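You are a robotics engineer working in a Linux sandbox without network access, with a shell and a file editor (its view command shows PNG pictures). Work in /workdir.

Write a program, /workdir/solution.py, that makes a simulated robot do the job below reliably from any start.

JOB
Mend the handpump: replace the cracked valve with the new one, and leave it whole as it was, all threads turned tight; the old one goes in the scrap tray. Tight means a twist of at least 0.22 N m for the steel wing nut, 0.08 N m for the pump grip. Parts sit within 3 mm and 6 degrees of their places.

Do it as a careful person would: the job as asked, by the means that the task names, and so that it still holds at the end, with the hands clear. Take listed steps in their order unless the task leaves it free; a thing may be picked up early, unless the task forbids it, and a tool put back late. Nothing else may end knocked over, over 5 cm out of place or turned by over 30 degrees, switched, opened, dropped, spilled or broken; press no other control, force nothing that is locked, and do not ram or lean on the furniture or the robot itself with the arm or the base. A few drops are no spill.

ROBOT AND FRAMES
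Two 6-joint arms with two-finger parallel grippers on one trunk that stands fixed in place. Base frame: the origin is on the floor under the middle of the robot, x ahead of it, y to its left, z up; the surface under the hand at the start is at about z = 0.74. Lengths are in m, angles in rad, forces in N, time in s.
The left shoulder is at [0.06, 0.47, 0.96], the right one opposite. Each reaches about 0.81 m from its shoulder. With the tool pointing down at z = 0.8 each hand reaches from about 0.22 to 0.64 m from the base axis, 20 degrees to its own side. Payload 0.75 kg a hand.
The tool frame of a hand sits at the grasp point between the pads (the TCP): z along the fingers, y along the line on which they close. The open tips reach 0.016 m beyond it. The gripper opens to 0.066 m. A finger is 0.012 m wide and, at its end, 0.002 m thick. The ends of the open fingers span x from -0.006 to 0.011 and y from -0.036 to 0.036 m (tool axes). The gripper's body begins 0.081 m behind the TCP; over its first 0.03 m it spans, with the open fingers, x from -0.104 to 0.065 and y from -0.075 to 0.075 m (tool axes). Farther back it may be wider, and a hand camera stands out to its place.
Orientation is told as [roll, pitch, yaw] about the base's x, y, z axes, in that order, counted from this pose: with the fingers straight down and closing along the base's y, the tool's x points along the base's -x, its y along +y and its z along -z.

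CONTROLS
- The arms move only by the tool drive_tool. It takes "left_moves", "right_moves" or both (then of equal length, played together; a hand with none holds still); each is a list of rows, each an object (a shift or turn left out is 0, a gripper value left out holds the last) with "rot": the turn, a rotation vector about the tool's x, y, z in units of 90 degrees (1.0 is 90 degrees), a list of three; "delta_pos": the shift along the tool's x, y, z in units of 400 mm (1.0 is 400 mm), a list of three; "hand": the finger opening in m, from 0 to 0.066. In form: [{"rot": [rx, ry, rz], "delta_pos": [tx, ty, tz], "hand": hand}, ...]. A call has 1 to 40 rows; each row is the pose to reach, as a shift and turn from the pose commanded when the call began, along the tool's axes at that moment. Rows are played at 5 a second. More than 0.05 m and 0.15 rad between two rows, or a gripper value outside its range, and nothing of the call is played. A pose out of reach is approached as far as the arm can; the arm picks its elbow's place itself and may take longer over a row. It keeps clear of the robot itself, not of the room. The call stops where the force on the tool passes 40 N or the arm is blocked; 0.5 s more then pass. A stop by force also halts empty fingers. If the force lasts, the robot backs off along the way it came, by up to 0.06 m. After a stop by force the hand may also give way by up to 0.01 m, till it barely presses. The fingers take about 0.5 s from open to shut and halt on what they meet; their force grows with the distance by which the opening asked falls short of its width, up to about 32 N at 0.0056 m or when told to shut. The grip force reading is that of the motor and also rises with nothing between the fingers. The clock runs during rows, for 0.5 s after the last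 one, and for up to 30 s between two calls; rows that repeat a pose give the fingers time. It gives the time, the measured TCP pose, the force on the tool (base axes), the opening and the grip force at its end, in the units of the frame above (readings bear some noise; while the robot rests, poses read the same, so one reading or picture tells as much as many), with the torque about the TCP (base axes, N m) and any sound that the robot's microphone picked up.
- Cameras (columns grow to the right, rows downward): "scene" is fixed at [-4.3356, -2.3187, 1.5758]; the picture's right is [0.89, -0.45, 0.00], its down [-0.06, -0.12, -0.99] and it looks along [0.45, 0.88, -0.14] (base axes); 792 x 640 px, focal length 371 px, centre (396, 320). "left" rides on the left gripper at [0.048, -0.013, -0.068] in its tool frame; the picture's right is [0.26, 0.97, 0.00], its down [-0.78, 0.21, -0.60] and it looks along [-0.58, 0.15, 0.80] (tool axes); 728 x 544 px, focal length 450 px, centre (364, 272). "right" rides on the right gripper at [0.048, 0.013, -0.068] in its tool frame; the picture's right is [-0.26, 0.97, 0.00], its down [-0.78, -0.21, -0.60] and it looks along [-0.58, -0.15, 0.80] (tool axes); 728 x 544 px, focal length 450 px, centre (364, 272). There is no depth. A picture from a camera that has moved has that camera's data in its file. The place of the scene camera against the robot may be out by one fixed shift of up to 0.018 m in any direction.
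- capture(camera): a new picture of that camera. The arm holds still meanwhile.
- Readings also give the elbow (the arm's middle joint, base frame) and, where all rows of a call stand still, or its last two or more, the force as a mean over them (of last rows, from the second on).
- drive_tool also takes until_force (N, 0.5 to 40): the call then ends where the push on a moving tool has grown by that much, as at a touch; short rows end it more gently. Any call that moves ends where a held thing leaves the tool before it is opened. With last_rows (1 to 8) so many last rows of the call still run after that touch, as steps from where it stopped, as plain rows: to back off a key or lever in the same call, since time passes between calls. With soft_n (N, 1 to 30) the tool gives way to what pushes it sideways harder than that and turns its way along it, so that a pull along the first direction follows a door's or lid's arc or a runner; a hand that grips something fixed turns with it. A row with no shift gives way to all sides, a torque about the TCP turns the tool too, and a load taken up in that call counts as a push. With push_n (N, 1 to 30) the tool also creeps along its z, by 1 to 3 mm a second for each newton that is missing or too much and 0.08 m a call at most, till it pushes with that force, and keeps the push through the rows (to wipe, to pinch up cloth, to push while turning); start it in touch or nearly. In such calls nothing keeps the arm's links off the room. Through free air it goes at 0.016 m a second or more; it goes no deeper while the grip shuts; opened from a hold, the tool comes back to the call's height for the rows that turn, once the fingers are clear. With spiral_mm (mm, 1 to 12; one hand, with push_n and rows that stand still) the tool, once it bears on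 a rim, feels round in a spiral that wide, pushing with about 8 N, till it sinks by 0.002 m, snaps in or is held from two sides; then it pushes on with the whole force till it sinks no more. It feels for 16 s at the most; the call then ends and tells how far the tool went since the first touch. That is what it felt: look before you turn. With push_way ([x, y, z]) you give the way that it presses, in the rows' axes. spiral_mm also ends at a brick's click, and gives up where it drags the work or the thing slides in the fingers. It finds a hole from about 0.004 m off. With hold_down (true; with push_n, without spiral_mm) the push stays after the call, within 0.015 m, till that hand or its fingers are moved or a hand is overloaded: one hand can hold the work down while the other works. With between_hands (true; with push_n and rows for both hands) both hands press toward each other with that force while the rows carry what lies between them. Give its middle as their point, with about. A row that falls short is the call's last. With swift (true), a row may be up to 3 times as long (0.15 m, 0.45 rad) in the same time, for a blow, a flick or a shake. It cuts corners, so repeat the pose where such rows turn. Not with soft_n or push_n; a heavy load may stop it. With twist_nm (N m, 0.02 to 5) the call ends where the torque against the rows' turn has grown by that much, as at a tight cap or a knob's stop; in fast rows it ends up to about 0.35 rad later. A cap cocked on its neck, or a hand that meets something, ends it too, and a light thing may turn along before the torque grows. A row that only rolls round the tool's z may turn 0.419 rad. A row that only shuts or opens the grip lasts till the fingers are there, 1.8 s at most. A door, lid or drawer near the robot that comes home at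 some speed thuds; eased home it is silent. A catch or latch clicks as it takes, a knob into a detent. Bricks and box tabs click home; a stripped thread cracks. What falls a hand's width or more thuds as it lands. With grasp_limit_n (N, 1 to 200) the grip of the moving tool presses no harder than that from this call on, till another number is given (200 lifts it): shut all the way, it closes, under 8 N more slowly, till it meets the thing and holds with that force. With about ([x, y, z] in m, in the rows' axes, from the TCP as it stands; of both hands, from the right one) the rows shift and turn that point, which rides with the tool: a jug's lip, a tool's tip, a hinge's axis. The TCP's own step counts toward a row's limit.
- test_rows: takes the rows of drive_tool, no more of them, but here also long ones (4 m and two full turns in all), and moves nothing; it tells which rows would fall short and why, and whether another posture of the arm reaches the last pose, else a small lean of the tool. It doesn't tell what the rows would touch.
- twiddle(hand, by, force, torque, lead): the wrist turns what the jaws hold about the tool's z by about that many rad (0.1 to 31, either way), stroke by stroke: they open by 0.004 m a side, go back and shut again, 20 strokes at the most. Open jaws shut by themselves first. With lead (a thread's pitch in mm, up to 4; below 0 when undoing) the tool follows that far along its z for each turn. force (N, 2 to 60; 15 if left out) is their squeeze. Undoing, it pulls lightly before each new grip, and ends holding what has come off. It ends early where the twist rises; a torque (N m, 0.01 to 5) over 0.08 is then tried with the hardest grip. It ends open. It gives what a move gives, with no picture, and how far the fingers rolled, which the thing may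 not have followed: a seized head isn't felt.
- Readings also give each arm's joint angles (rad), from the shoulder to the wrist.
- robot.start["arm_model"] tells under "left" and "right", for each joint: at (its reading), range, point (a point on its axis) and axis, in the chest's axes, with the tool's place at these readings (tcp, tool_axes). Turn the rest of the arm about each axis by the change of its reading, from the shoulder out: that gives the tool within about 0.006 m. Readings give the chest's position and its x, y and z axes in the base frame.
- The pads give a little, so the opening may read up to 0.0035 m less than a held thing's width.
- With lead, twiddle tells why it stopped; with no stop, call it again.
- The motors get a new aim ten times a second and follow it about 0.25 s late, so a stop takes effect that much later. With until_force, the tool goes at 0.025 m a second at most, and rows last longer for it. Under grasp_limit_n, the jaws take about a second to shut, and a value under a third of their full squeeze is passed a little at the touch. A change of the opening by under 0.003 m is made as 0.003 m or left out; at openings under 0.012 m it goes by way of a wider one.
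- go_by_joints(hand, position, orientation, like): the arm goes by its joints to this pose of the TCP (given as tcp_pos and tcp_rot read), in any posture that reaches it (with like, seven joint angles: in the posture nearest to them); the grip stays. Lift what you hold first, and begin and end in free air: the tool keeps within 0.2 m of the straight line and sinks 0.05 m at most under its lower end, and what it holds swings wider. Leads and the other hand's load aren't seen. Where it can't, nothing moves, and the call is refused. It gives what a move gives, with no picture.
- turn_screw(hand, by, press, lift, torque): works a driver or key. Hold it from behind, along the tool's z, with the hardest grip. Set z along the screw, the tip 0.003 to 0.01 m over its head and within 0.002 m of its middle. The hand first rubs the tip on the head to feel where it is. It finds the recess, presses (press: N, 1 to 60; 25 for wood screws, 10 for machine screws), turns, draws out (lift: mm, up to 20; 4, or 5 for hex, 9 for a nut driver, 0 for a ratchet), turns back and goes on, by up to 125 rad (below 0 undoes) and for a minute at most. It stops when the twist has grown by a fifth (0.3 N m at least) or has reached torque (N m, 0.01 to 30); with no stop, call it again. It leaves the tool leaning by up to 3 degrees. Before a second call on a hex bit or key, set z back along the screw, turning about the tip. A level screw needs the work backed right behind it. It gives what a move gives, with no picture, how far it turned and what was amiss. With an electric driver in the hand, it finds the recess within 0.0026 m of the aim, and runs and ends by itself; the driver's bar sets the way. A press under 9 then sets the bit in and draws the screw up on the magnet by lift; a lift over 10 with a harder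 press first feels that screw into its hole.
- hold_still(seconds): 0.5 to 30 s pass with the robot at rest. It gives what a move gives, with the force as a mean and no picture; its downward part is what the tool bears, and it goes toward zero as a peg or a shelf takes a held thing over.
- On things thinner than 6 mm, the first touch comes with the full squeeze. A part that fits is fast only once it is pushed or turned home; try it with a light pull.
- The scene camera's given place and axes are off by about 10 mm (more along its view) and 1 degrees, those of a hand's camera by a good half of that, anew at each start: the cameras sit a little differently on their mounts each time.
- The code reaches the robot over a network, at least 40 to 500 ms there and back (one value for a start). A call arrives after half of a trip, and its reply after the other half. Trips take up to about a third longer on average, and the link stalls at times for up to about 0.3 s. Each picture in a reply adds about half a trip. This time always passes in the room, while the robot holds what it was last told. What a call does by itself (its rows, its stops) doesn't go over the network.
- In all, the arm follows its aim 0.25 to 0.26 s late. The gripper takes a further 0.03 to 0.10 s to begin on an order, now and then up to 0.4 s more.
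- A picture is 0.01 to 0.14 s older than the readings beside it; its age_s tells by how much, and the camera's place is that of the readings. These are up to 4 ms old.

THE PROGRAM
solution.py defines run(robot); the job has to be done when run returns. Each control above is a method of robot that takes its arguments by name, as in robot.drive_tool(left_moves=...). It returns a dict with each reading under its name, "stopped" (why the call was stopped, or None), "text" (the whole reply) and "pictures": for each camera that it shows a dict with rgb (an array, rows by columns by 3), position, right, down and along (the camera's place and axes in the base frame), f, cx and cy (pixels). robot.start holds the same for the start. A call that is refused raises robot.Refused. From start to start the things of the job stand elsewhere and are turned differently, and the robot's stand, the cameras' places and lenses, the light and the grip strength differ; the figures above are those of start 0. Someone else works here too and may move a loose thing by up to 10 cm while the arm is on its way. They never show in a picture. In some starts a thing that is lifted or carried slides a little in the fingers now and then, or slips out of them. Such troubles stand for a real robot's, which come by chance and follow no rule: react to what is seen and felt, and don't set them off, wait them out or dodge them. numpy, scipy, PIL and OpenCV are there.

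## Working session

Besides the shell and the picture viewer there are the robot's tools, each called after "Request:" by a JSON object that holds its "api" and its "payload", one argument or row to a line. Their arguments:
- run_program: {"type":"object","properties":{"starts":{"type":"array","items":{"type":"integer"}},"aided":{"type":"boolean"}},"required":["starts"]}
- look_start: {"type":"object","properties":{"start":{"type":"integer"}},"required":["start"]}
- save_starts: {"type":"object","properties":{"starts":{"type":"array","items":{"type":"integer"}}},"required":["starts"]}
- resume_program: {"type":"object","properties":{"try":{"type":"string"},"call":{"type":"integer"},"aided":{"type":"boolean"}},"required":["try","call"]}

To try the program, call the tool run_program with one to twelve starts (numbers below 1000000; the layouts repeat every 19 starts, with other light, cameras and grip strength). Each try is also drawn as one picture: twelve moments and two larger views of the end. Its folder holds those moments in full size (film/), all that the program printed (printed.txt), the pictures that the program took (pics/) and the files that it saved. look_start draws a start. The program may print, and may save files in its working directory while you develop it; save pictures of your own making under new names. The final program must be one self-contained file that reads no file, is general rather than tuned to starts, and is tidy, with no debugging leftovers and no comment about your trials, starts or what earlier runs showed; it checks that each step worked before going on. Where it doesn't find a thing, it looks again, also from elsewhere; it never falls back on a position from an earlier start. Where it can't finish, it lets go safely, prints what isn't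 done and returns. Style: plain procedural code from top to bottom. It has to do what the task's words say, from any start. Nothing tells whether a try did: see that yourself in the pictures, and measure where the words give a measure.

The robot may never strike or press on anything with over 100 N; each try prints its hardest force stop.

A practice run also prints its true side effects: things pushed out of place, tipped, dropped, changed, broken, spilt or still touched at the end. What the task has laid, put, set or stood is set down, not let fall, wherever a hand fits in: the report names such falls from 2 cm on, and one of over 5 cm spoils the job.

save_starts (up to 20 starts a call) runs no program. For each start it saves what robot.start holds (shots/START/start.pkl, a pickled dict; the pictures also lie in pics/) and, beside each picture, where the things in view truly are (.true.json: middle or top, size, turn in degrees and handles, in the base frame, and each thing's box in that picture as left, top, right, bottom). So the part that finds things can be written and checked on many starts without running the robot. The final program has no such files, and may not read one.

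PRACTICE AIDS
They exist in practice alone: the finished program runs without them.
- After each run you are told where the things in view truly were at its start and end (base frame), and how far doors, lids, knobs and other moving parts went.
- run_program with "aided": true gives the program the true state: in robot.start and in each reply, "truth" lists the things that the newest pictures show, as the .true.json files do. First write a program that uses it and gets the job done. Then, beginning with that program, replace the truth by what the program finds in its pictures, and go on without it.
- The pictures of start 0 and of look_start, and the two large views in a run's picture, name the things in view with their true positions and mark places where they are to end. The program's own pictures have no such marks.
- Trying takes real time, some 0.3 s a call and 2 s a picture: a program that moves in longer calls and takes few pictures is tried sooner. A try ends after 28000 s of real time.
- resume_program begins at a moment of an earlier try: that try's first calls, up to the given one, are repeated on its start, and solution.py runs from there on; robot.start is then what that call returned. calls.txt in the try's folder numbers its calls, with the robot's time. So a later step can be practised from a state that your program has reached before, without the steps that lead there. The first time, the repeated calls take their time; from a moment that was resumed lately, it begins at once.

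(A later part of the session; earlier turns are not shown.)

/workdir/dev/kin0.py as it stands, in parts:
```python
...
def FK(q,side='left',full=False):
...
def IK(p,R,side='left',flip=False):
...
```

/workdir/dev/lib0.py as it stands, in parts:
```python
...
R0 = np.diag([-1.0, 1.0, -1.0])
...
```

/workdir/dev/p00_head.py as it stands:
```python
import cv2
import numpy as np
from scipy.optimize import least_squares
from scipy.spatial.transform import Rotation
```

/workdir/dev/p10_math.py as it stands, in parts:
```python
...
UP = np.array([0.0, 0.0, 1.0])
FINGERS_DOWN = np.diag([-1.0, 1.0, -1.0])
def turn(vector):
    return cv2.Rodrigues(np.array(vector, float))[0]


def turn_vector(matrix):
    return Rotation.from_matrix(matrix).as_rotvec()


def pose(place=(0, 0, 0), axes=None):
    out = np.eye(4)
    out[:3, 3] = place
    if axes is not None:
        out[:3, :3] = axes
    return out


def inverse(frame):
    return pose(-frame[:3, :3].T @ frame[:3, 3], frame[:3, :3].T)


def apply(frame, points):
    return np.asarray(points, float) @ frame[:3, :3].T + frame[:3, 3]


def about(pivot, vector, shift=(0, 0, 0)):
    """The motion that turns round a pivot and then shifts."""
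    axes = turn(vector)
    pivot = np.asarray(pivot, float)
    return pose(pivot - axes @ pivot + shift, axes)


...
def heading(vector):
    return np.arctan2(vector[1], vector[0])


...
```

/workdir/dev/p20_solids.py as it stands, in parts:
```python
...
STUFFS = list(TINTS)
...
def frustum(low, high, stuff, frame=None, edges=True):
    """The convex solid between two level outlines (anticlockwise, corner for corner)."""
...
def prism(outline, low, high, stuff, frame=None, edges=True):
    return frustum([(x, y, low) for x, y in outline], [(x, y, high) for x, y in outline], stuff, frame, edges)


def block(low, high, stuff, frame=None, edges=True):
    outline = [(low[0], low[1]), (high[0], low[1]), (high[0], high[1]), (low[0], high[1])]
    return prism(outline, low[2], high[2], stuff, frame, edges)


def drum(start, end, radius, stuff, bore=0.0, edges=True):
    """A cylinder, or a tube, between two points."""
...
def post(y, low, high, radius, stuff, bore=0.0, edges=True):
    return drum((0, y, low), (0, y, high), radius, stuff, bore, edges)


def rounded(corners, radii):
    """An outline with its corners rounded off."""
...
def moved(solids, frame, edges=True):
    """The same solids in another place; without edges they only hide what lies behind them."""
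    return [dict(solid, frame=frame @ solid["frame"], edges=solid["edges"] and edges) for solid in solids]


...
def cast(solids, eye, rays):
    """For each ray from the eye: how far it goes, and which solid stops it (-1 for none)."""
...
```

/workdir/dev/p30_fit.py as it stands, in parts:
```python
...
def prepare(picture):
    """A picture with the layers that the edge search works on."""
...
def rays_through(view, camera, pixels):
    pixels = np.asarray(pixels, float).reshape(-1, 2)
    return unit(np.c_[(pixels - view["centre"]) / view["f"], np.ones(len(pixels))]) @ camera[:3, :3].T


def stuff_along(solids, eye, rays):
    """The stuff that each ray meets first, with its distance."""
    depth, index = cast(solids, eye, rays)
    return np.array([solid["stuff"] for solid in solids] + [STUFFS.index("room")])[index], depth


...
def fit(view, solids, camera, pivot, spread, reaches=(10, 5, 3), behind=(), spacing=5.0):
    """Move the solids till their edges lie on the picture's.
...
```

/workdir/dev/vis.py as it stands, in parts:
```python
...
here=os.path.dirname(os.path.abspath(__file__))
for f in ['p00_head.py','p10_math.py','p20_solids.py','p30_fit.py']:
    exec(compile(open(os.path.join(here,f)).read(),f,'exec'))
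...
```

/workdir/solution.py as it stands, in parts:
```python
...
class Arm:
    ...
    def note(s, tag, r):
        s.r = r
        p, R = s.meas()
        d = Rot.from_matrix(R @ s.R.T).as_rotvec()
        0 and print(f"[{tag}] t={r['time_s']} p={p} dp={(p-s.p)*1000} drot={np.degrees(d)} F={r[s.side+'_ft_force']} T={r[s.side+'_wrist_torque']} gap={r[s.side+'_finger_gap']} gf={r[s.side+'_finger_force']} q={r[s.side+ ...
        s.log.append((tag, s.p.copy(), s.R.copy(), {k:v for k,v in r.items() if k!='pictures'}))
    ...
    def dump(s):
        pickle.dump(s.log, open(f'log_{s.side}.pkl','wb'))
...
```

```bash
cd /workdir/dev; python3 - <<'EOF'
import pickle,numpy as np
np.set_printoptions(precision=2, suppress=True, linewidth=170)
o=pickle.load(open('../runs/006_start0/out.pkl','rb'))
q0=o[0][1]
for t,qc,q,tm,F,T,_ in o[:45]: print(t,tm,np.degrees(qc-q0)[0].round(2),np.degrees(q-q0),np.degrees(q-qc),F)
for s in (0,4):
  o=pickle.load(open(f'../runs/006_start{s}/out.pkl','rb'))
  for k in (0,45):
    e=np.degrees([x[2]-x[1] for x in o[k:k+45]])
    print(s,k,'mid',(e[21]+e[33])/2,'band',(e[21]-e[33])/2)
EOF
```

```text
step0 5.6 0.0 [-0.18  0.36  1.01 -0.26 -0.03 -0.12] [-0.18  0.36  1.01 -0.26 -0.03 -0.12] [-2.7, 4.1, -2.1]
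step0 6.4 0.15 [-0.14  0.52  0.78  0.11  0.02 -0.06] [-0.29  0.37  0.63 -0.04 -0.13 -0.21] [-1.4, 1.6, -0.1]
step0 7.3 0.3 [-0.17  0.59  0.74  0.36  0.08 -0.15] [-0.47  0.29  0.44  0.06 -0.22 -0.45] [1.0, 1.2, 1.2]
step0 8.1 0.45 [-0.04  0.71  0.96  0.58  0.18 -0.03] [-0.49  0.26  0.51  0.13 -0.27 -0.48] [0.8, 0.3, 2.0]
step0 9.0 0.6 [0.44 1.25 0.81 0.41 0.95 0.55] [-0.16  0.65  0.21 -0.19  0.35 -0.05] [-2.2, 3.0, -0.1]
step0 9.8 0.75 [0.57 1.37 0.99 0.46 0.87 0.67] [-0.18  0.62  0.24 -0.29  0.12 -0.08] [-1.3, 0.9, 0.3]
step0 10.7 0.9 [0.54 1.36 1.1  0.72 0.93 0.58] [-0.36  0.46  0.2  -0.18  0.03 -0.32] [0.0, 0.0, 2.3]
step0 11.6 1.05 [0.6  1.67 1.04 0.93 1.45 0.67] [-0.45  0.62 -0.01 -0.12  0.4  -0.38] [0.0, 0.3, -0.1]
step0 12.5 0.9 [0.61 1.62 1.2  0.96 0.95 0.66] [-0.29  0.72  0.3   0.06  0.05 -0.24] [0.9, 0.6, 0.3]
step0 13.3 0.75 [0.61 1.59 1.25 0.95 0.81 0.67] [-0.14  0.84  0.5   0.2   0.06 -0.08] [-0.2, -0.8, 0.2]
step0 14.2 0.6 [0.61 1.66 1.18 0.91 0.36 0.67] [ 0.01  1.06  0.58  0.31 -0.24  0.07] [0.8, -1.6, -0.2]
step0 15.0 0.45 [0.64 1.62 1.2  0.4  0.6  0.76] [ 0.19  1.17  0.75 -0.05  0.15  0.31] [-1.3, 1.3, -0.9]
step0 15.9 0.3 [0.62 1.68 0.91 0.26 0.55 0.77] [ 0.32  1.38  0.61 -0.04  0.25  0.47] [-2.8, 0.4, -0.8]
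step0 16.7 0.15 [0.41 1.63 0.53 0.17 0.7  0.58] [0.26 1.48 0.38 0.02 0.55 0.43] [-1.7, 0.6, -1.1]
step0 17.6 0.0 [0.22 1.54 0.35 0.06 0.57 0.47] [0.22 1.54 0.35 0.06 0.57 0.47] [-2.2, 1.3, -2.2]
step0 18.4 -0.15 [ 0.11  1.6   0.22 -0.1   0.42  0.35] [0.26 1.75 0.37 0.05 0.57 0.5 ] [0.8, -1.4, 0.0]
step0 19.3 -0.3 [ 0.04  1.56  0.27 -0.36 -0.2   0.35] [ 0.34  1.86  0.57 -0.06  0.1   0.65] [2.0, -2.2, 0.0]
step0 20.1 -0.45 [-0.1   1.43  0.46 -0.36 -0.66 -0.39] [ 0.35  1.88  0.91  0.09 -0.21  0.06] [3.1, -2.9, 0.8]
step0 21.0 -0.6 [-0.18  1.36  0.36 -0.74 -0.75 -0.48] [ 0.42  1.96  0.96 -0.14 -0.15  0.12] [2.0, -2.1, -1.0]
step0 21.9 -0.75 [-0.38  1.22  0.41 -0.75 -0.78 -0.45] [ 0.37  1.97  1.16 -0.   -0.03  0.3 ] [-0.2, -1.0, -1.6]
step0 22.7 -0.9 [-0.65  1.07  0.16 -0.72 -1.07 -0.72] [ 0.25  1.97  1.06  0.18 -0.17  0.18] [1.3, -1.5, -1.2]
step0 23.6 -1.05 [-0.66  1.01 -0.34 -0.9  -0.67 -0.7 ] [0.39 2.06 0.71 0.15 0.38 0.35] [0.2, -0.3, -2.7]
step0 24.4 -0.9 [-0.64  0.9  -0.17 -0.98 -1.36 -0.69] [ 0.26  1.8   0.73 -0.08 -0.46  0.21] [4.7, -3.0, 0.6]
step0 25.3 -0.75 [-0.64  0.93 -0.19 -0.99 -0.74 -0.76] [ 0.11  1.68  0.56 -0.24  0.01 -0.01] [0.4, -1.2, 0.3]
step0 26.1 -0.6 [-0.64  0.85 -0.03 -0.6  -0.67 -0.75] [-0.04  1.45  0.57  0.   -0.07 -0.15] [1.3, -1.2, -0.5]
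step0 27.0 -0.45 [-0.64  0.85  0.39 -0.57 -0.58 -0.76] [-0.19  1.3   0.84 -0.12 -0.13 -0.31] [0.9, -1.1, -0.5]
step0 27.8 -0.3 [-0.53  0.87  0.35 -0.44 -0.39 -0.58] [-0.23  1.17  0.65 -0.14 -0.09 -0.28] [1.3, -1.6, -0.3]
step0 28.7 -0.15 [-0.3   0.89  0.38 -0.33  0.01 -0.49] [-0.15  1.04  0.53 -0.18  0.16 -0.34] [-0.4, 0.8, -1.6]
step0 29.5 0.0 [-0.25  0.87  0.47  0.05 -0.13 -0.48] [-0.25  0.87  0.47  0.05 -0.13 -0.48] [2.1, -1.1, 1.2]
step0 30.4 0.15 [-0.13  0.96  0.71  0.15  0.28 -0.28] [-0.28  0.81  0.56  0.    0.13 -0.43] [-1.3, 1.5, -0.6]
step0 31.2 0.3 [ 0.1   0.94  0.77  0.08  0.12 -0.04] [-0.2   0.64  0.47 -0.22 -0.18 -0.34] [1.5, 0.3, 2.2]
step0 32.1 0.45 [0.27 0.95 0.76 0.11 0.42 0.17] [-0.18  0.5   0.31 -0.34 -0.03 -0.28] [1.1, -0.3, 1.1]
step0 33.0 0.6 [0.32 1.34 0.88 0.42 0.97 0.11] [-0.28  0.74  0.28 -0.18  0.37 -0.49] [-2.4, 3.4, -1.2]
step0 33.8 0.75 [0.46 1.44 0.88 0.86 0.77 0.36] [-0.29  0.69  0.13  0.11  0.02 -0.39] [0.9, -1.0, 2.2]
rest0 35.7 0.75 [0.49 1.45 0.93 0.85 0.77 0.39] [-0.26  0.7   0.18  0.1   0.02 -0.36] [0.9, -0.4, 1.3]
rest0 37.5 0.75 [0.49 1.48 0.95 0.86 0.84 0.39] [-0.26  0.73  0.2   0.11  0.09 -0.36] [0.7, -0.5, 1.1]
rest0 39.4 0.75 [0.51 1.48 1.02 0.86 0.76 0.41] [-0.24  0.73  0.27  0.11  0.01 -0.34] [0.7, -0.4, 1.3]
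big0 40.6 -2.25 [-2.25 -0.41 -1.39 -1.94 -2.   -2.12] [0.   1.84 0.86 0.31 0.25 0.13] [2.9, -1.5, -2.1]
big0 41.9 0.75 [0.52 1.09 1.35 0.61 0.67 0.48] [-0.23  0.34  0.6  -0.14 -0.08 -0.27] [-1.1, 0.3, 1.7]
big0 43.6 -2.25 [-2.06 -0.09 -1.66 -2.1  -1.98 -1.96] [0.19 2.16 0.59 0.15 0.27 0.29] [1.6, -1.5, -0.6]
big0 45.2 0.75 [0.3  1.53 0.03 0.87 1.53 0.31] [-0.45  0.78 -0.72  0.12  0.78 -0.44] [-0.4, -0.5, 0.6]
big0 48.1 -2.25 [-2.21 -0.36 -1.6  -1.98 -1.96 -2.45] [ 0.04  1.89  0.65  0.27  0.29 -0.2 ] [2.9, -1.8, 0.1]
big0 50.9 0.75 [0.29 1.37 0.2  0.61 1.42 0.42] [-0.46  0.62 -0.55 -0.14  0.67 -0.33] [-0.6, 0.3, 0.5]
gbj 51.8 0.75 [0.34 1.41 0.67 0.62 1.2  0.47] [-0.41  0.66 -0.08 -0.13  0.45 -0.28] [1.5, 0.3, 1.6]
gbj 52.6 0.85 [0.55 1.4  1.29 0.57 0.6  0.69] [-0.3   0.55  0.44 -0.28 -0.25 -0.16] [1.0, -0.4, 1.3]
0 0 mid [ 0.05  1.38  0.42  0.13  0.2  -0.02] band [0.34 0.68 0.29 0.02 0.18 0.37]
0 45 mid [ 0.06  0.54  0.36  0.11 -0.23 -0.04] band [0.5  0.34 0.31 0.38 0.07 0.  ]
4 0 mid [ 0.03  1.33  0.38 -0.06  0.12  0.14] band [0.4  0.8  0.24 0.13 0.15 0.27]
4 45 mid [-0.03  0.49  0.25 -0.06 -0.34 -0.04] band [ 0.39  0.23  0.32  0.14 -0.13  0.01]
```

```bash
cd /workdir/dev; python3 - <<'EOF'
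import pickle,numpy as np
from kin0 import *
np.set_printoptions(precision=2, suppress=True, linewidth=170)
o=pickle.load(open('../runs/006_start4/out.pkl','rb'))
o=o[45:]
q0=o[0][1]; p0,R0=FK(q0)
for t,qc,q,tm,F,T,qr in o[:45]:
    pc,Rc=FK(qc); p,R=FK(q)
    print(t,np.degrees(qc-q0)[0].round(2),np.degrees(np.delete(qr,2)-qc),(p-pc)*1000,np.degrees(Rot.from_matrix(R@Rc.T).as_rotvec()),np.abs(np.degrees(np.delete(qr,2)-q)).max().round(2))
EOF
```

```text
step1 0.0 [  -0.33    0.77   -0.09  179.94 -111.65 -179.9 ] [ 0.11  1.56 -5.51] [0.46 0.89 0.23] 180.01
step1 0.15 [  -0.48    0.62   -0.01  179.67 -112.14 -179.82] [ 0.62  1.91 -4.03] [0.33 0.52 0.21] 180.13
step1 0.3 [  -0.34    0.47   -0.11  180.27 -112.35 -180.2 ] [ 0.22  2.26 -3.67] [0.39 0.64 0.44] 180.08
step1 0.45 [  -0.27    0.32    0.03  180.12 -112.73 -180.35] [ 0.03  2.09 -2.81] [0.51 0.53 0.26] 180.01
step1 0.6 [  -0.24    0.29    0.11  179.97 -113.28 -180.1 ] [-0.06  2.02 -1.97] [0.3  0.23 0.25] 180.12
step1 0.75 [  -0.28    0.14    0.13  179.82 -113.54 -180.02] [-0.16  1.94 -1.33] [0.25 0.2  0.04] 180.08
step1 0.9 [  -0.43    0.04   -0.02  180.12 -113.46 -180.17] [ 0.34  2.16 -1.51] [0.12 0.47 0.37] 179.98
step1 1.05 [  -0.58    0.12   -0.17  180.09 -113.61 -180.32] [ 1.04  2.07 -1.9 ] [0.23 0.49 0.37] 180.08
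step1 0.9 [  -0.43    0.27   -0.02  180.12 -113.58 -180.17] [ 0.14  2.76 -3.01] [0.35 0.56 0.39] 180.1
step1 0.75 [  -0.28    0.42    0.13  180.27 -113.2  -180.13] [-1.06  3.34 -4.63] [0.52 0.81 0.4 ] 180.13
step1 0.6 [  -0.13    0.57    0.28  180.14 -113.05 -180.1 ] [-1.96  2.92 -5.47] [0.73 0.87 0.24] 180.03
step1 0.45 [   0.02    0.72    0.43  180.52 -112.73 -180.46] [-3.07  3.99 -7.01] [1.24 1.01 0.24] 180.12
step1 0.3 [   0.17    0.87    0.58  179.86 -112.46 -180.08] [-3.98  2.16 -7.57] [ 1.23  1.1  -0.51] 180.1
step1 0.15 [   0.32    0.79    0.73  180.01 -112.03 -179.93] [-4.88  2.41 -8.13] [ 1.11  1.34 -0.44] 180.03
step1 0.0 [   0.36    0.89    0.71  180.16 -111.65 -179.9 ] [-5.09  2.36 -8.91] [ 1.07  1.44 -0.22] 179.97
step1 -0.15 [   0.39    0.81    0.63  180.49 -111.21 -180.26] [-5.   2.4 -8.8] [ 1.16  1.53 -0.19] 180.05
step1 -0.3 [   0.26    0.96    0.78  179.72 -111.35 -180.  ] [-4.81  2.53 -8.3 ] [ 1.32  1.08 -0.64] 180.17
step1 -0.45 [   0.41    0.99    0.64  179.87 -111.2  -179.85] [-4.82  2.26 -8.41] [ 1.21  1.03 -0.41] 180.08
step1 -0.6 [   0.44    0.97    0.62  180.36 -110.65 -180.22] [-4.93  1.87 -8.73] [ 1.27  1.19 -0.26] 180.15
step1 -0.75 [   0.3     0.95    0.48  180.4  -110.21 -180.47] [-4.05  2.18 -8.36] [ 1.37  1.34 -0.23] 179.99
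step1 -0.9 [   0.28    0.75    0.63  180.26 -109.66 -180.32] [-4.56  1.88 -8.61] [ 1.17  1.42 -0.38] 180.16
step1 -1.05 [   0.32    0.85    0.44  180.07 -109.51 -180.05] [-4.27  1.18 -7.96] [ 1.02  1.26 -0.43] 180.02
step1 -0.9 [  -0.06    0.7     0.29  179.75 -109.89 -179.97] [-2.36  0.88 -6.01] [ 0.79  0.89 -0.38] 180.03
step1 -0.75 [  -0.21    0.55    0.14  180.   -110.1  -180.12] [-1.55  1.28 -4.96] [ 0.62  0.8  -0.16] 180.12
step1 -0.6 [  -0.25    0.4    -0.01  179.85 -110.59 -180.22] [-0.13  0.97 -3.03] [ 0.42  0.49 -0.  ] 180.12
step1 -0.45 [  -0.4     0.25   -0.16  179.7  -110.8  -180.14] [ 0.88  0.76 -1.81] [ 0.26  0.35 -0.02] 180.04
step1 -0.3 [  -0.55    0.15   -0.08  179.72 -111.18 -180.29] [ 0.89  1.63 -1.7 ] [0.43 0.29 0.08] 180.03
step1 -0.15 [  -0.47    0.35   -0.06  179.57 -111.61 -180.04] [ 1.1  1.6 -1.8] [0.36 0.19 0.11] 179.99
step1 0.0 [  -0.45    0.2    -0.09  180.22 -111.65 -180.41] [ 0.61  2.16 -2.21] [0.33 0.56 0.42] 180.01
step1 0.15 [  -0.37    0.22   -0.01  180.07 -111.91 -180.56] [ 0.32  1.91 -2.43] [0.52 0.49 0.28] 180.08
step1 0.3 [  -0.46    0.36    0.01  179.86 -112.35 -180.31] [ 0.12  2.16 -2.57] [0.51 0.51 0.13] 180.0
step1 0.45 [  -0.49    0.21    0.03  179.71 -112.73 -180.12] [ 0.23  1.79 -2.11] [0.42 0.31 0.04] 180.02
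step1 0.6 [  -0.36    0.34   -0.01  180.02 -113.16 -180.27] [ 0.34  1.72 -2.47] [0.48 0.33 0.1 ] 180.17
step1 0.75 [  -0.51    0.19   -0.16  179.87 -113.31 -180.13] [ 1.04  1.34 -1.63] [0.23 0.26 0.16] 180.08
rest1 0.75 [  -0.51    0.19   -0.04  179.82 -113.31 -180.02] [ 0.84  1.54 -1.93] [0.25 0.38 0.16] 180.0
rest1 0.75 [  -0.51    0.31   -0.04  179.82 -113.31 -180.02] [ 0.64  1.64 -2.13] [0.25 0.38 0.16] 180.02
rest1 0.75 [  -0.39    0.31    0.07  179.82 -113.31 -180.02] [ 0.54  1.84 -2.33] [0.29 0.37 0.21] 180.02
big1 -2.25 [   0.03    1.25    0.84  179.49 -107.74 -179.37] [ -4.09   3.62 -10.38] [ 1.19  1.17 -0.14] 179.93
big1 0.75 [  -0.51    0.31    0.13  179.82 -113.31 -179.96] [ 0.14  2.34 -2.93] [0.25 0.43 0.22] 180.19
big1 -2.25 [   0.43    1.02    0.78  180.29 -107.39 -179.65] [ -4.99   2.52 -10.08] [ 0.84  1.39 -0.02] 180.19
big1 0.75 [  -0.57   -0.09    0.13  179.7  -113.03 -180.25] [ 0.34  2.24 -1.43] [0.25 0.43 0.1 ] 180.06
big1 -2.25 [   0.31    1.13    0.44  180.7  -107.39 -180.23] [-3.79  2.82 -9.48] [1.2  1.35 0.2 ] 180.0
big1 0.75 [  -0.68    0.14   -0.04  179.87 -113.14 -180.36] [ 1.14  2.14 -1.73] [0.29 0.43 0.38] 180.04
gbj 0.75 [  -0.39    0.14   -0.04  180.1  -113.14 -180.36] [ 0.44  2.04 -1.83] [0.26 0.49 0.39] 180.04
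gbj 0.85 [  -0.49    0.21   -0.14  180.   -113.24 -180.35] [ 0.84  1.79 -2.25] [0.33 0.59 0.31] 179.95
```

```bash
cd /workdir/dev; python3 - <<'EOF'
import pickle,numpy as np
from kin0 import *
exec(open('lib0.py').read().split('class Arm')[0])
np.set_printoptions(precision=2, suppress=True, linewidth=170)
rows=[]
for s in (2,4,6):
    log=pickle.load(open(f'/workdir/runs/004_start{s}/log_left.pkl','rb')); qp=None
    for tag,p,R,r in log:
        if tag!='jmove': continue
        qc=IK(p,R); q=np.delete(r['left_joint angles'],2)
        if qp is not None: rows.append((qc,np.degrees(qc-q),qc-qp))
        qp=qc
Q,Lg,dQ=map(np.array,zip(*rows))
for j in range(6):
    X=[];y=[]
    for q,l,d in zip(Q,Lg,dQ):
        if abs(d[j])<.03: continue
        p,R,P,A=FK(q,full=True)
        arm=lambda c:A[j]@np.cross(c-P[j],[0,0,-1.])
        g=arm(P[3]+.08*R[:,2])+(0.4*arm(P[2]) if j==1 else 0)
        s=np.sign(d[j]); X.append([1,g,s,s*abs(g)]); y.append(l[j])
    X=np.array(X);y=np.array(y); c=np.linalg.lstsq(X,y,rcond=None)[0]
    print(j,c,'res',(y-X@c).std().round(2),'g range',X[:,1].min().round(2),X[:,1].max().round(2))
allq=np.array([np.delete(r['left_joint angles'],2) for t,p,R,r in log if t=='jmove'])
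print([np.abs(np.mean(np.exp(2j*np.pi*allq[:,j]/(2*np.pi/4096)))).round(2) for j in range(6)])
EOF
```

```text
0 [0.02 0.   0.29 0.  ] res 0.19 g range 0.0 0.0
1 [ 0.05 -2.23  0.22  0.8 ] res 0.19 g range 0.18 0.61
2 [ 0.31 -2.97  0.4   0.05] res 0.27 g range 0.18 0.34
3 [-0.07 -4.12  0.2  -1.5 ] res 0.29 g range -0.04 0.05
4 [ 0.07 -4.89  0.14 -2.49] res 0.23 g range -0.05 0.04
5 [0.08 0.   0.4  0.  ] res 0.34 g range -0.0 0.0
[np.float64(0.01), np.float64(0.25), np.float64(0.1), np.float64(0.21), np.float64(0.3), np.float64(0.06)]
```

```bash
cd /workdir/dev; cat > p25_parts.py <<'EOF'
# ---------------------------------------------------------------- the parts
# The pump's frame: origin on the bench under the barrel, z up, the spout towards -x.

ROD_Y = 0.06
ROD_TOP = 0.174
COVER_TOP = 0.162
BENCH = [block((-1.5, -1.5, -0.02), (1.5, 1.5, 0), "wood", edges=False)]
BASE = [
    block((-0.0595, -0.0995, 0), (0.0595, 0.0995, 0.016), "board"),
    block((-0.0107, -0.1214, 0), (0.0107, 0.1214, 0.004), "steel"),
    prism(rounded([(0.0469, 0), (0.015, 0.0774), (-0.015, 0.0774), (-0.0469, 0), (-0.015, -0.0774),
                   (0.015, -0.0774)], [0.045, 0.009, 0.009] * 2), 0.016, 0.035, "blue"),
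    drum((0.03, 0, 0.025), (0.095, 0, 0.025), 0.008, "brass", edges=False),
    post(ROD_Y, 0.035, ROD_TOP, 0.0037, "steel"),
    post(-ROD_Y, 0.035, ROD_TOP, 0.0037, "steel"),
]
BARREL = [post(0, 0.035, 0.125, 0.029, "white")]
HEAD = [
    post(0, 0.118, 0.153, 0.0338, "blue"),
    post(ROD_Y, 0.129, 0.153, 0.0108, "blue"),
    post(-ROD_Y, 0.129, 0.153, 0.0108, "blue"),
    block((-0.005, -ROD_Y, 0.129), (0.005, ROD_Y, 0.153), "blue"),
    drum((-0.062, 0, 0.139), (-0.03, 0, 0.139), 0.0088, "blue"),
    drum((-0.062, 0, 0.139), (-0.074, 0, 0.127), 0.0088, "blue"),
]
COVER = [
    block((-0.0219, -0.074, 0.153), (0.0219, 0.074, COVER_TOP), "blue"),
    prism([(0.0338, -0.013), (0.0338, 0.013), (0.0219, 0.026), (-0.0219, 0.026), (-0.0338, 0.013),
           (-0.0338, -0.013), (-0.0219, -0.026), (0.0219, -0.026)], 0.153, COVER_TOP, "blue"),
    post(0, COVER_TOP, 0.174, 0.0107, "brass"),
]
PLUNGER = [
    post(0, COVER_TOP, 0.2, 0.0047, "steel"),
    post(0, 0.192, 0.21, 0.0087, "brass"),
    drum((-0.0425, 0, 0.214), (0.0425, 0, 0.214), 0.0108, "red"),
]
STACK = BARREL + HEAD + COVER + PLUNGER

# A wing nut's frame: origin in the middle of its underside, the wings along y.
WING_PLANE = pose(axes=np.array([[0.0, 0, 1], [1, 0, 0], [0, 1, 0]]))
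WING = np.array([(0.0075, 0.004), (0.018, 0.007), (0.021, 0.015), (0.02, 0.0205), (0.012, 0.0215)])
NUT = [post(0, 0, 0.012, 0.0088, "steel"), prism(WING, -0.0018, 0.0018, "steel", WING_PLANE),
       prism(WING[::-1] * [-1, 1], -0.0018, 0.0018, "steel", WING_PLANE)]


def fingers(gap):
    """Both fingers, in the tool's frame."""
    def section(back, side):
        xs = (-0.0019 - 0.36 * back, 0.008 + 0.199 * back)
        ys = sorted([side * (gap / 2 + 0.1 * back), side * (gap / 2 + 0.0017 + 0.448 * back)])
        return [(xs[i], ys[j], FINGER_END - back) for i, j in ((0, 0), (1, 0), (1, 1), (0, 1))]

    solids = []
    for side in (-1, 1):
        solids += [frustum(section(0.052, side), section(0, side), "black"),
                   frustum(section(0.09, side), section(0.052, side), "black", edges=False),
                   drum((0.015, side * (gap / 2 + 0.005), -0.056), (0.015, side * (gap / 2 + 0.032), -0.056),
                        0.019, "black", edges=False)]
    return solids


FINGER_END = 0.0165

EOF
cat > p40_arm.py <<'EOF'
# ---------------------------------------------------------------- the arms
# Poses of the hands are in the pump's frame. Each arm keeps what turns its readings into such
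# poses: the offsets of its joints, the place of its base and the place of its camera on the hand.

UPPER_ARM = np.array([0.05955, 0.0, 0.3])
FOREARM, HAND_LENGTH = 0.3, 0.2
WRIST_TO_TOOL = np.array([[0.0, 0, 1], [0, 1, 0], [-1, 0, 0]])
JOINT_LOW = np.array([-3.0, -1.7, 0.36, -2.95, -1.75, -2.95])
JOINT_HIGH = np.array([3.0, 1.17, 2.95, 2.95, 2.12, 2.95])
OPEN = 0.066


class Trouble(Exception):
    """A step that could not be done."""


def new_arm(robot, side):
    left = 1 if side == "left" else -1
    arm = dict(robot=robot, side=side, shoulder=np.array([0.06, 0.47 * left, 0.96]),
               signs=np.array([-left, 1, 1, -left, 1, -left]), offsets=np.zeros(6), base=np.eye(4),
               sightings=[], way=np.zeros(6), load=0.0, grip=OPEN)
    read(arm, robot.start)
    picture = robot.start["pictures"][side]
    left_handed, _, right_handed = np.linalg.svd(np.array([picture[k] for k in ("right", "down", "along")]).T)
    arm["mount"] = inverse(chain(arm, arm["joints"])[0]) @ pose(picture["position"], left_handed @ right_handed)
    anchor(arm)
    return arm


def chain(arm, joints):
    """The tool's pose for these joint angles, with a point on each joint's axis and its direction."""
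    q = joints * arm["signs"]
    upper = turn([0, 0, q[0]]) @ turn([0, q[1], 0])
    fore = upper @ turn([0, q[2] - np.pi / 2, 0]) @ turn([q[3], 0, 0])
    hand = fore @ turn([0, q[4], 0]) @ turn([q[5], 0, 0])
    elbow = arm["shoulder"] + upper @ UPPER_ARM
    wrist = elbow + FOREARM * fore[:, 0]
    points = np.array([arm["shoulder"], arm["shoulder"], elbow, wrist, wrist, wrist])
    axes = np.array([UP, upper[:, 1], upper[:, 1], fore[:, 0], fore[:, 1], hand[:, 0]]) * arm["signs"][:, None]
    return pose(wrist + HAND_LENGTH * hand[:, 0], hand @ WRIST_TO_TOOL), points, axes


def jacobian_of(arm, joints):
    tool, points, axes = chain(arm, joints)
    return np.vstack([np.cross(axes, tool[:3, 3] - points).T, axes.T])


def hand_at(arm, joints=None):
    """Where the hand truly is."""
    return arm["base"] @ chain(arm, (arm["joints"] if joints is None else joints) + arm["offsets"])[0]


def joints_for(arm, hand):
    """The joint readings that put the hand at this pose, or None if it is out of reach."""
    tool = inverse(arm["base"]) @ hand
    wrist = tool[:3, 3] - HAND_LENGTH * tool[:3, 2] - arm["shoulder"]
    reach, upper, bend = np.linalg.norm(wrist), np.linalg.norm(UPPER_ARM), np.arctan2(UPPER_ARM[0], UPPER_ARM[2])
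    if not 0.1 < reach < upper + FOREARM:
        return None
    lift = np.arccos(wrist[2] / reach) - np.arccos((upper ** 2 + reach ** 2 - FOREARM ** 2) / (2 * upper * reach)) - bend
    fold = np.pi - np.arccos((upper ** 2 + FOREARM ** 2 - reach ** 2) / (2 * upper * FOREARM)) + bend
    rest = (turn([0, 0, heading(wrist)]) @ turn([0, lift + fold - np.pi / 2, 0])).T @ tool[:3, :3] @ WRIST_TO_TOOL.T
    joints = np.array([heading(wrist), lift, fold, np.arctan2(rest[1, 0], -rest[2, 0]),
                       np.arccos(np.clip(rest[0, 0], -1, 1)), np.arctan2(rest[0, 1], rest[0, 2])])
    joints = joints * arm["signs"] - arm["offsets"]
    return joints if (joints > JOINT_LOW).all() and (joints < JOINT_HIGH).all() and joints[4] > 0.2 else None


def read(arm, reply):
    """Take in a reply; the tool's pose refines the rounded joint angles."""
    side = arm["side"]
    joints = np.delete(np.array(reply[side + "_joint angles"], float), 2)
    tool = chain(arm, joints)[0]
    axes = Rotation.from_euler("xyz", reply[side + "_tcp_rot"]).as_matrix() @ FINGERS_DOWN
    weights = np.array([4.0, 4, 4, 1, 1, 1])
    miss = weights * np.r_[reply[side + "_tcp_pos"] - tool[:3, 3], turn_vector(axes @ tool[:3, :3].T)]
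    rates = weights[:, None] * jacobian_of(arm, joints)
    arm["joints"] = joints + np.linalg.solve(rates.T @ rates + np.eye(6), rates.T @ miss)
    arm["gap"] = reply[side + "_finger_gap"]
    arm["force"] = np.array(reply[side + "_ft_force"], float)
    arm["torque"] = np.array(reply[side + "_wrist_torque"], float)
    arm["reply"] = reply  #dev


def lag_of(arm, joints, way):
    """How far the command must lead the joints, against their weight and their friction."""
    tool, points, axes = chain(arm, joints)
    lever = lambda place: (np.cross(place - points, -UP) * axes).sum(1)
    weight = lever(points[3] + 0.08 * tool[:3, 2]) + arm["load"] * lever(tool[:3, 3])
    weight[1] += 0.4 * lever(points[2])[1]
    friction = np.array([0.3, 0.22 + 0.8 * abs(weight[1]), 0.38, 0.17, 0.12, 0.38])
    return np.radians(way * friction - np.array([0, 2.15, 1.9, 4.0, 4.5, 0]) * weight)


def anchor(arm):
    """Command the pose that the arm is in, so that the commanded pose is known."""
    arm["way"] = np.zeros(6)
    arm["aim"] = np.clip(arm["joints"] + lag_of(arm, arm["joints"], arm["way"]), JOINT_LOW - 0.05, JOINT_HIGH + 0.05)
    tool = chain(arm, arm["aim"])[0]
    read(arm, arm["robot"].go_by_joints(
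        hand=arm["side"], position=tool[:3, 3].tolist(), like=np.insert(arm["aim"], 2, 0.0).tolist(),
        orientation=Rotation.from_matrix(tool[:3, :3] @ FINGERS_DOWN).as_euler("xyz").tolist()))


def send(arm, aims, grips=None, **options):
    """Play commanded joint angles as rows. Tells whether all of them were played."""
    grips = [arm["grip"]] * len(aims) if grips is None else grips
    for first in range(0, len(aims), 40):
        start = inverse(chain(arm, arm["aim"])[0])
        rows = []
        for aim, grip in zip(aims[first:first + 40], grips[first:first + 40]):
            step = start @ chain(arm, aim)[0]
            rows.append(dict(delta_pos=(step[:3, 3] / 0.4).tolist(),
                             rot=(turn_vector(step[:3, :3]) / (np.pi / 2)).tolist(), hand=float(grip)))
            arm["aim"], arm["grip"] = aim, grip
        reply = arm["robot"].drive_tool(**{arm["side"] + "_moves": rows}, **options)
        read(arm, reply)
        trace(arm, len(rows))  #dev
        if reply["stopped"] or "out of reach" in reply["text"]:
            anchor(arm)
            return False
    return True


def follow(arm, path, lead=None):
    """The commands that take the joints along a path."""
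    aims, last = [], arm.get("goal", arm["joints"])
    for joints in path:
        moving = np.abs(joints - last) > 2e-4
        arm["way"] = np.where(moving, np.sign(joints - last), arm["way"])
        aims.append(joints + lag_of(arm, joints, arm["way"]) + (0 if lead is None else lead))
        last = joints
    return aims


def between(start, end, share):
    return pose(start[:3, 3] + share * (end[:3, 3] - start[:3, 3]),
                turn(share * turn_vector(end[:3, :3] @ start[:3, :3].T)) @ start[:3, :3])


def apart(one, other):
    """The distance and the angle between two poses."""
    return np.linalg.norm(one[:3, 3] - other[:3, 3]), np.linalg.norm(turn_vector(one[:3, :3] @ other[:3, :3].T))


def reach_for(arm, hand):
    joints = joints_for(arm, hand)
    if joints is None:
        raise Trouble(f"the {arm['side']} arm cannot reach {np.round(hand[:3, 3], 3)}")
    return joints


def eased(count):
    share = np.arange(1, count + 1) / count
    return share - np.sin(2 * np.pi * share) / (4 * np.pi)


def travel(arm, hand, pace=1.0):
    """Go through free air, joint by joint."""
    start, end = arm["joints"], reach_for(arm, hand)
    marks = [hand_at(arm, start + share * (end - start)) for share in np.linspace(0, 1, 9)]
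    shift, angle = 8 * np.max([apart(a, b) for a, b in zip(marks, marks[1:])], axis=0)
    count = int(np.ceil(max(shift / 0.024, angle / 0.08, np.abs(end - start).max() / 0.14) / pace)) + 1
    return send(arm, follow(arm, [start + share * (end - start) for share in eased(count)]))


def glide(arm, hand, step=0.01):
    """Go in a straight line."""
    start = hand_at(arm)
    shift, angle = apart(start, hand)
    count = int(np.ceil(max(shift / step, angle / min(6 * step, 0.08)))) + 1
    return send(arm, follow(arm, [reach_for(arm, between(start, hand, share)) for share in eased(count)]))


def nudge(arm, goal):
    """One correction towards the goal's joint angles, allowing for the slack of a joint that reverses."""
    miss = goal - arm["joints"]
    way = np.where(np.abs(miss) > 0.0008, np.sign(miss), arm["way"])
    slack = lag_of(arm, goal, way) - lag_of(arm, goal, arm["way"])
    arm["way"] = way
    return send(arm, [arm["aim"] + np.clip(np.where(np.abs(miss) > 0.0008, 0.8 * miss, 0) + 0.6 * slack, -0.02, 0.02)])


def settle(arm, hand, within=0.001, tries=10):
    """Correct the hand's pose till it is this near. Tells whether it is."""
    goal = reach_for(arm, hand)
    for _ in range(tries):
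        shift, angle = apart(hand_at(arm), hand)
        if shift < within and angle < 8 * within:
            return True
        nudge(arm, goal)
    return apart(hand_at(arm), hand)[0] < within


def set_grip(arm, gap, rows=3, **options):
    return send(arm, [arm["aim"]] * rows, [gap] * rows, **options)


def tool_axes(azimuth, lean, spin=0.0):
    """Fingers down, then leaning towards the azimuth; at no spin they close across that way."""
    return turn([0, 0, azimuth]) @ turn([0, -lean, 0]) @ turn([0, 0, spin]) @ FINGERS_DOWN


def bearing(arm, place):
    """The azimuth from the arm's shoulder to a place."""
    return heading(np.asarray(place)[:2] - apply(arm["base"], arm["shoulder"])[:2])


EOF
cat > p50_calib.py <<'EOF'
# ---------------------------------------------------------------- looking, and learning the arms' errors

def look(arm):
    """A new picture from the hand's camera, with where that camera and the fingers are."""
    view = prepare(arm["robot"].capture(camera=arm["side"])["pictures"][arm["side"]])
    view.update(joints=arm["joints"], gap=arm["gap"])
    keep(arm, view)  #dev
    return view


def camera_of(arm, view):
    return hand_at(arm, view["joints"]) @ arm["mount"]


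def fingers_in(arm, view, camera):
    return moved(fingers(view["gap"]), camera @ inverse(arm["mount"]), edges=False)


def learn_mount(arm, views):
    """Find the camera's place on the hand from the fingers in its pictures."""
    nominal, results = arm["mount"], []
    for view in views:
        for start in [nominal] + [mount for mount, _ in results]:
            motion, share, count, _ = fit(view, fingers(view["gap"]), start, start[:3, 3], [0.01] * 3 + [0.006] * 3,
                                          reaches=(60, 30, 12, 5, 3))
            note("mount", share, count, (inverse(motion) @ start - nominal)[:3, 3] * 1000)  #dev
            if share > 0.8 and count > 100:
                results.append((inverse(motion) @ start, count))
                break
    if results:
        arm["mount"] = pose(np.mean([mount[:3, 3] for mount, _ in results], axis=0),
                            Rotation.from_matrix([mount[:3, :3] for mount, _ in results]).mean().as_matrix())
    return len(results)


def blue_of(view):
    return view["tint"][..., 0] > 0.08


def aim_by_blue(view, solids, camera, hiding):
    """Turn the camera so that the model's blue covers the picture's."""
    cell, margin = 8, 14
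    columns, rows = view["size"] // cell
    grid = np.dstack(np.meshgrid(np.arange(-margin, columns + margin), np.arange(-margin, rows + margin)))
    rays = rays_through(view, camera, (grid + 0.5) * cell)
    model = stuff_along(solids, camera[:3, 3], rays)[0].reshape(grid.shape[:2]) == STUFFS.index("blue")
    free = cast(hiding, camera[:3, 3], rays)[1].reshape(grid.shape[:2])[margin:-margin, margin:-margin] < 0
    seen = cv2.resize(blue_of(view).astype(np.float32), (int(columns), int(rows)), interpolation=cv2.INTER_AREA)
    score = cv2.matchTemplate(model.astype(np.float32), ((2 * seen - 1) * free).astype(np.float32), cv2.TM_CCORR)
    shift = (np.array(np.unravel_index(score.argmax(), score.shape))[::-1] - margin) * cell
    rays = rays_through(view, camera, [view["centre"], view["centre"] + shift])
    return pose(camera[:3, 3], turn(np.cross(*rays)) @ camera[:3, :3])


def sight_pump(arm, view, solids, rough=False, hiding=()):
    """Fit the pump in a picture and, if it fits, learn the arm's errors from it."""
    camera = camera_of(arm, view)
    if rough:
        camera = aim_by_blue(view, solids, camera, fingers_in(arm, view, camera))
    motion, share, count, covariance = fit(
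        view, solids + BENCH, camera, camera[:3, 3], [0.1] * 3 + [0.02] * 3,
        (24, 16, 8, 4, 3) if rough else (8, 4, 3), fingers_in(arm, view, camera) + list(hiding))
    camera = inverse(motion) @ camera
    note("sight", round(share, 2), count, "off", (camera - camera_of(arm, view))[:3, 3] * 1000, np.degrees(apart(camera, camera_of(arm, view))[1]).round(2))  #dev
    if share < 0.6 or count < 120:
        return False
    _, points, axes = chain(arm, view["joints"])
    place = apply(inverse(arm["base"]), camera[:3, 3])
    rates = np.vstack([arm["base"][:3, :3] @ axes.T, arm["base"][:3, :3] @ np.cross(axes, place - points).T])
    covariance = 2 * covariance + 0.0005 ** 2 * rates @ rates.T + np.diag([0.0005 ** 2] * 3 + [0.0001 ** 2] * 3)
    arm["sightings"].append((view["joints"], camera, np.linalg.inv(np.linalg.cholesky(covariance))))
    learn_errors(arm)
    return True


def learn_errors(arm):
    """Fit the joints' offsets and the base's place to all sightings of the pump."""
    first = arm.setdefault("first_base", arm["base"])
    mount = arm.setdefault("first_mount", arm["mount"])
    pivot = apply(first, arm["shoulder"])
    spread = np.r_[np.radians([1, 0.6, 0.6, 4, 2, 4]), np.radians([0.5, 0.5, 10]), 0.1, 0.1, 0.01,
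                   np.radians([0.1] * 3), [0.0002] * 3]

    def install(values):
        values = values * spread
        arm["offsets"] = values[:6]
        arm["base"] = about(pivot, values[6:9], values[9:12]) @ first
        arm["mount"] = about((0, 0, 0), values[12:15], values[15:]) @ mount

    def misses(values):
        install(values)
        out = [values]
        for joints, camera, weight in arm["sightings"]:
            model = hand_at(arm, joints) @ arm["mount"]
            miss = weight @ np.r_[turn_vector(model[:3, :3] @ camera[:3, :3].T), (model - camera)[:3, 3]]
            out.append(miss / (1 + miss @ miss / 25) ** 0.25)
        return np.concatenate(out)

    arm["errors"] = least_squares(misses, arm.get("errors", np.zeros(len(spread))), max_nfev=12, xtol=1e-4).x
    install(arm["errors"])


def watching(arm, target, axes, distance):
    """The hand's pose that has the target in the middle of its picture."""
    return pose(target - axes @ (arm["mount"][:3, 3] + distance * arm["mount"][:3, 2]), axes)


EOF
cat > dev_hooks.py <<'EOF'
import pickle, time
np.set_printoptions(precision=2, suppress=True, linewidth=220)
_LOG = open("log.txt", "w")
_N = [0, 0]
def note(*a):
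    print(*a, file=_LOG, flush=True)
def trace(arm, n):
    r = arm["reply"]; h = hand_at(arm)
    extra = [l for l in r["text"].split("\n") if not l.startswith(("left_", "right_", "chest", "time", "left joints", "right joints"))]
    note(f"   . {arm['side'][0]} t={r['time_s']} n={n} p={h[:3,3]*1000} gap={arm['gap']*1000:.1f} F={arm['force']} T={arm['torque']} lag={np.degrees(arm['aim']-arm['joints'])}", r["stopped"] or "", extra or "")
def keep(arm, view):
    _N[0] += 1
    view["n"] = _N[0]
    pickle.dump({**{k: v for k, v in arm.items() if k not in ("robot", "reply", "sightings")}, "time": arm["reply"]["time_s"]}, open(f"view{_N[0]:03d}.pkl", "wb"))
    note(f"picture {_N[0]} {arm['side']} t={arm['reply']['time_s']}")
def save_arm(arm, name):
    pickle.dump({k: v for k, v in arm.items() if k not in ("robot", "reply")}, open(name, "wb"))
def load_arm(robot, name):
    arm = pickle.load(open(name, "rb")); arm["robot"] = robot
    read(arm, robot.hold_still(seconds=0.5))
    return arm
EOF
cat > x1.py <<'EOF'
def calib(robot):
    L=new_arm(robot,'left'); R=new_arm(robot,'right')
    travel(R,pose([.28,-.42,1.1],tool_axes(0,0)))
    Y=[t for t in robot.start['truth'] if t['name']=='pump barrel'][0]['centre'][1]
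    travel(L,pose([.33,.3,1.06],tool_axes(-.3,-.25)))
    v=[look(L)]; set_grip(L,.04); v.append(look(L)); set_grip(L,OPEN)
    learn_mount(L,v)
    L['base']=pose([-.49,-Y,-.74])
    b=bearing(L,[0,0])
    for k,(az,lean,spin,d) in enumerate([(0,.1,0,.3),(.6,.1,0,.27),(.6,.75,0,.24),(-.45,.75,0,.24),(-.3,.1,0,.26),(0,.0,-1.0,.25),(0,.1,1.2,.26),(0,0,0,.25)]):
        h=watching(L,np.array([0,0,.12]),tool_axes(b+az,lean,spin),d)
        if joints_for(L,h) is None: note('skip',k); continue
        travel(L,h); sight_pump(L,look(L),BASE+STACK,rough=k<4)
    note('offsets',np.degrees(L['offsets']),L['errors'])
    return L,R
def run(robot):
    L,R=calib(robot)
    save_arm(L,'L.pkl'); save_arm(R,'R.pkl')
    b=bearing(L,[0,.06])
    for z in (.26,.23,.22):
        h=pose([0,.06,z],tool_axes(0,0)); (travel if z==.26 else glide)(L,h); note('settle',settle(L,h,.0006))
    sight_pump(L,look(L),BASE+STACK)
EOF
cat > mk.sh <<'EOF'
#!/bin/bash
cd /workdir/dev; cat p00_head.py p10_math.py p20_solids.py p25_parts.py p30_fit.py p40_arm.py p50_calib.py $(ls p6*.py p7*.py 2>/dev/null) dev_hooks.py "$@" > ../solution.py
EOF
chmod +x mk.sh; ./mk.sh x1.py; sed -i "s/'p20_solids.py','p30_fit.py'\]/'p20_solids.py','p25_parts.py','p30_fit.py','p40_arm.py','p50_calib.py']/" vis.py
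```

```text
(no output)
```

Request:
{"api": "run_program", "payload": {
  "starts": [4],
  "aided": true
}}

```text
start 4: the program ran to its end; ended at 67 s after 44 calls; force stops 0; side effects: none; picture: runs/007_start4/film.png
truly, at the start (base frame, m): new valve middle [0.296, 0.049, 0.751], turned 68.0 degrees; pump barrel middle [0.49, 0.3, 0.82], turned -90.0 degrees; spout head middle [0.467, 0.3, 0.875], turned -90.0 degrees; pump cover middle [0.49, 0.3, 0.903], turned -90.0 degrees; steel wing nut middle [0.49, 0.36, 0.913], turned -90.0 degrees; steel wing nut middle [0.49, 0.24, 0.913], turned -90.0 degrees; pump grip middle [0.49, 0.3, 0.948], turned -90.0 degrees
truly, at the end (base frame, m): new valve middle [0.296, 0.049, 0.751], turned 68.0 degrees; pump barrel middle [0.49, 0.3, 0.82], turned -90.0 degrees; pump plunger middle [0.49, 0.3, 0.875], turned -90.0 degrees; spout head middle [0.467, 0.3, 0.875], turned -90.0 degrees; pump cover middle [0.49, 0.3, 0.903], turned -90.0 degrees; steel wing nut middle [0.49, 0.36, 0.913], turned -90.0 degrees; pump grip middle [0.49, 0.3, 0.948], turned -90.0 degrees; scrap tray middle [0.534, 0.034, 0.755], turned 171.0 degrees; crusher crank middle [0.539, -0.512, 0.773], turned -2.0 degrees
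```

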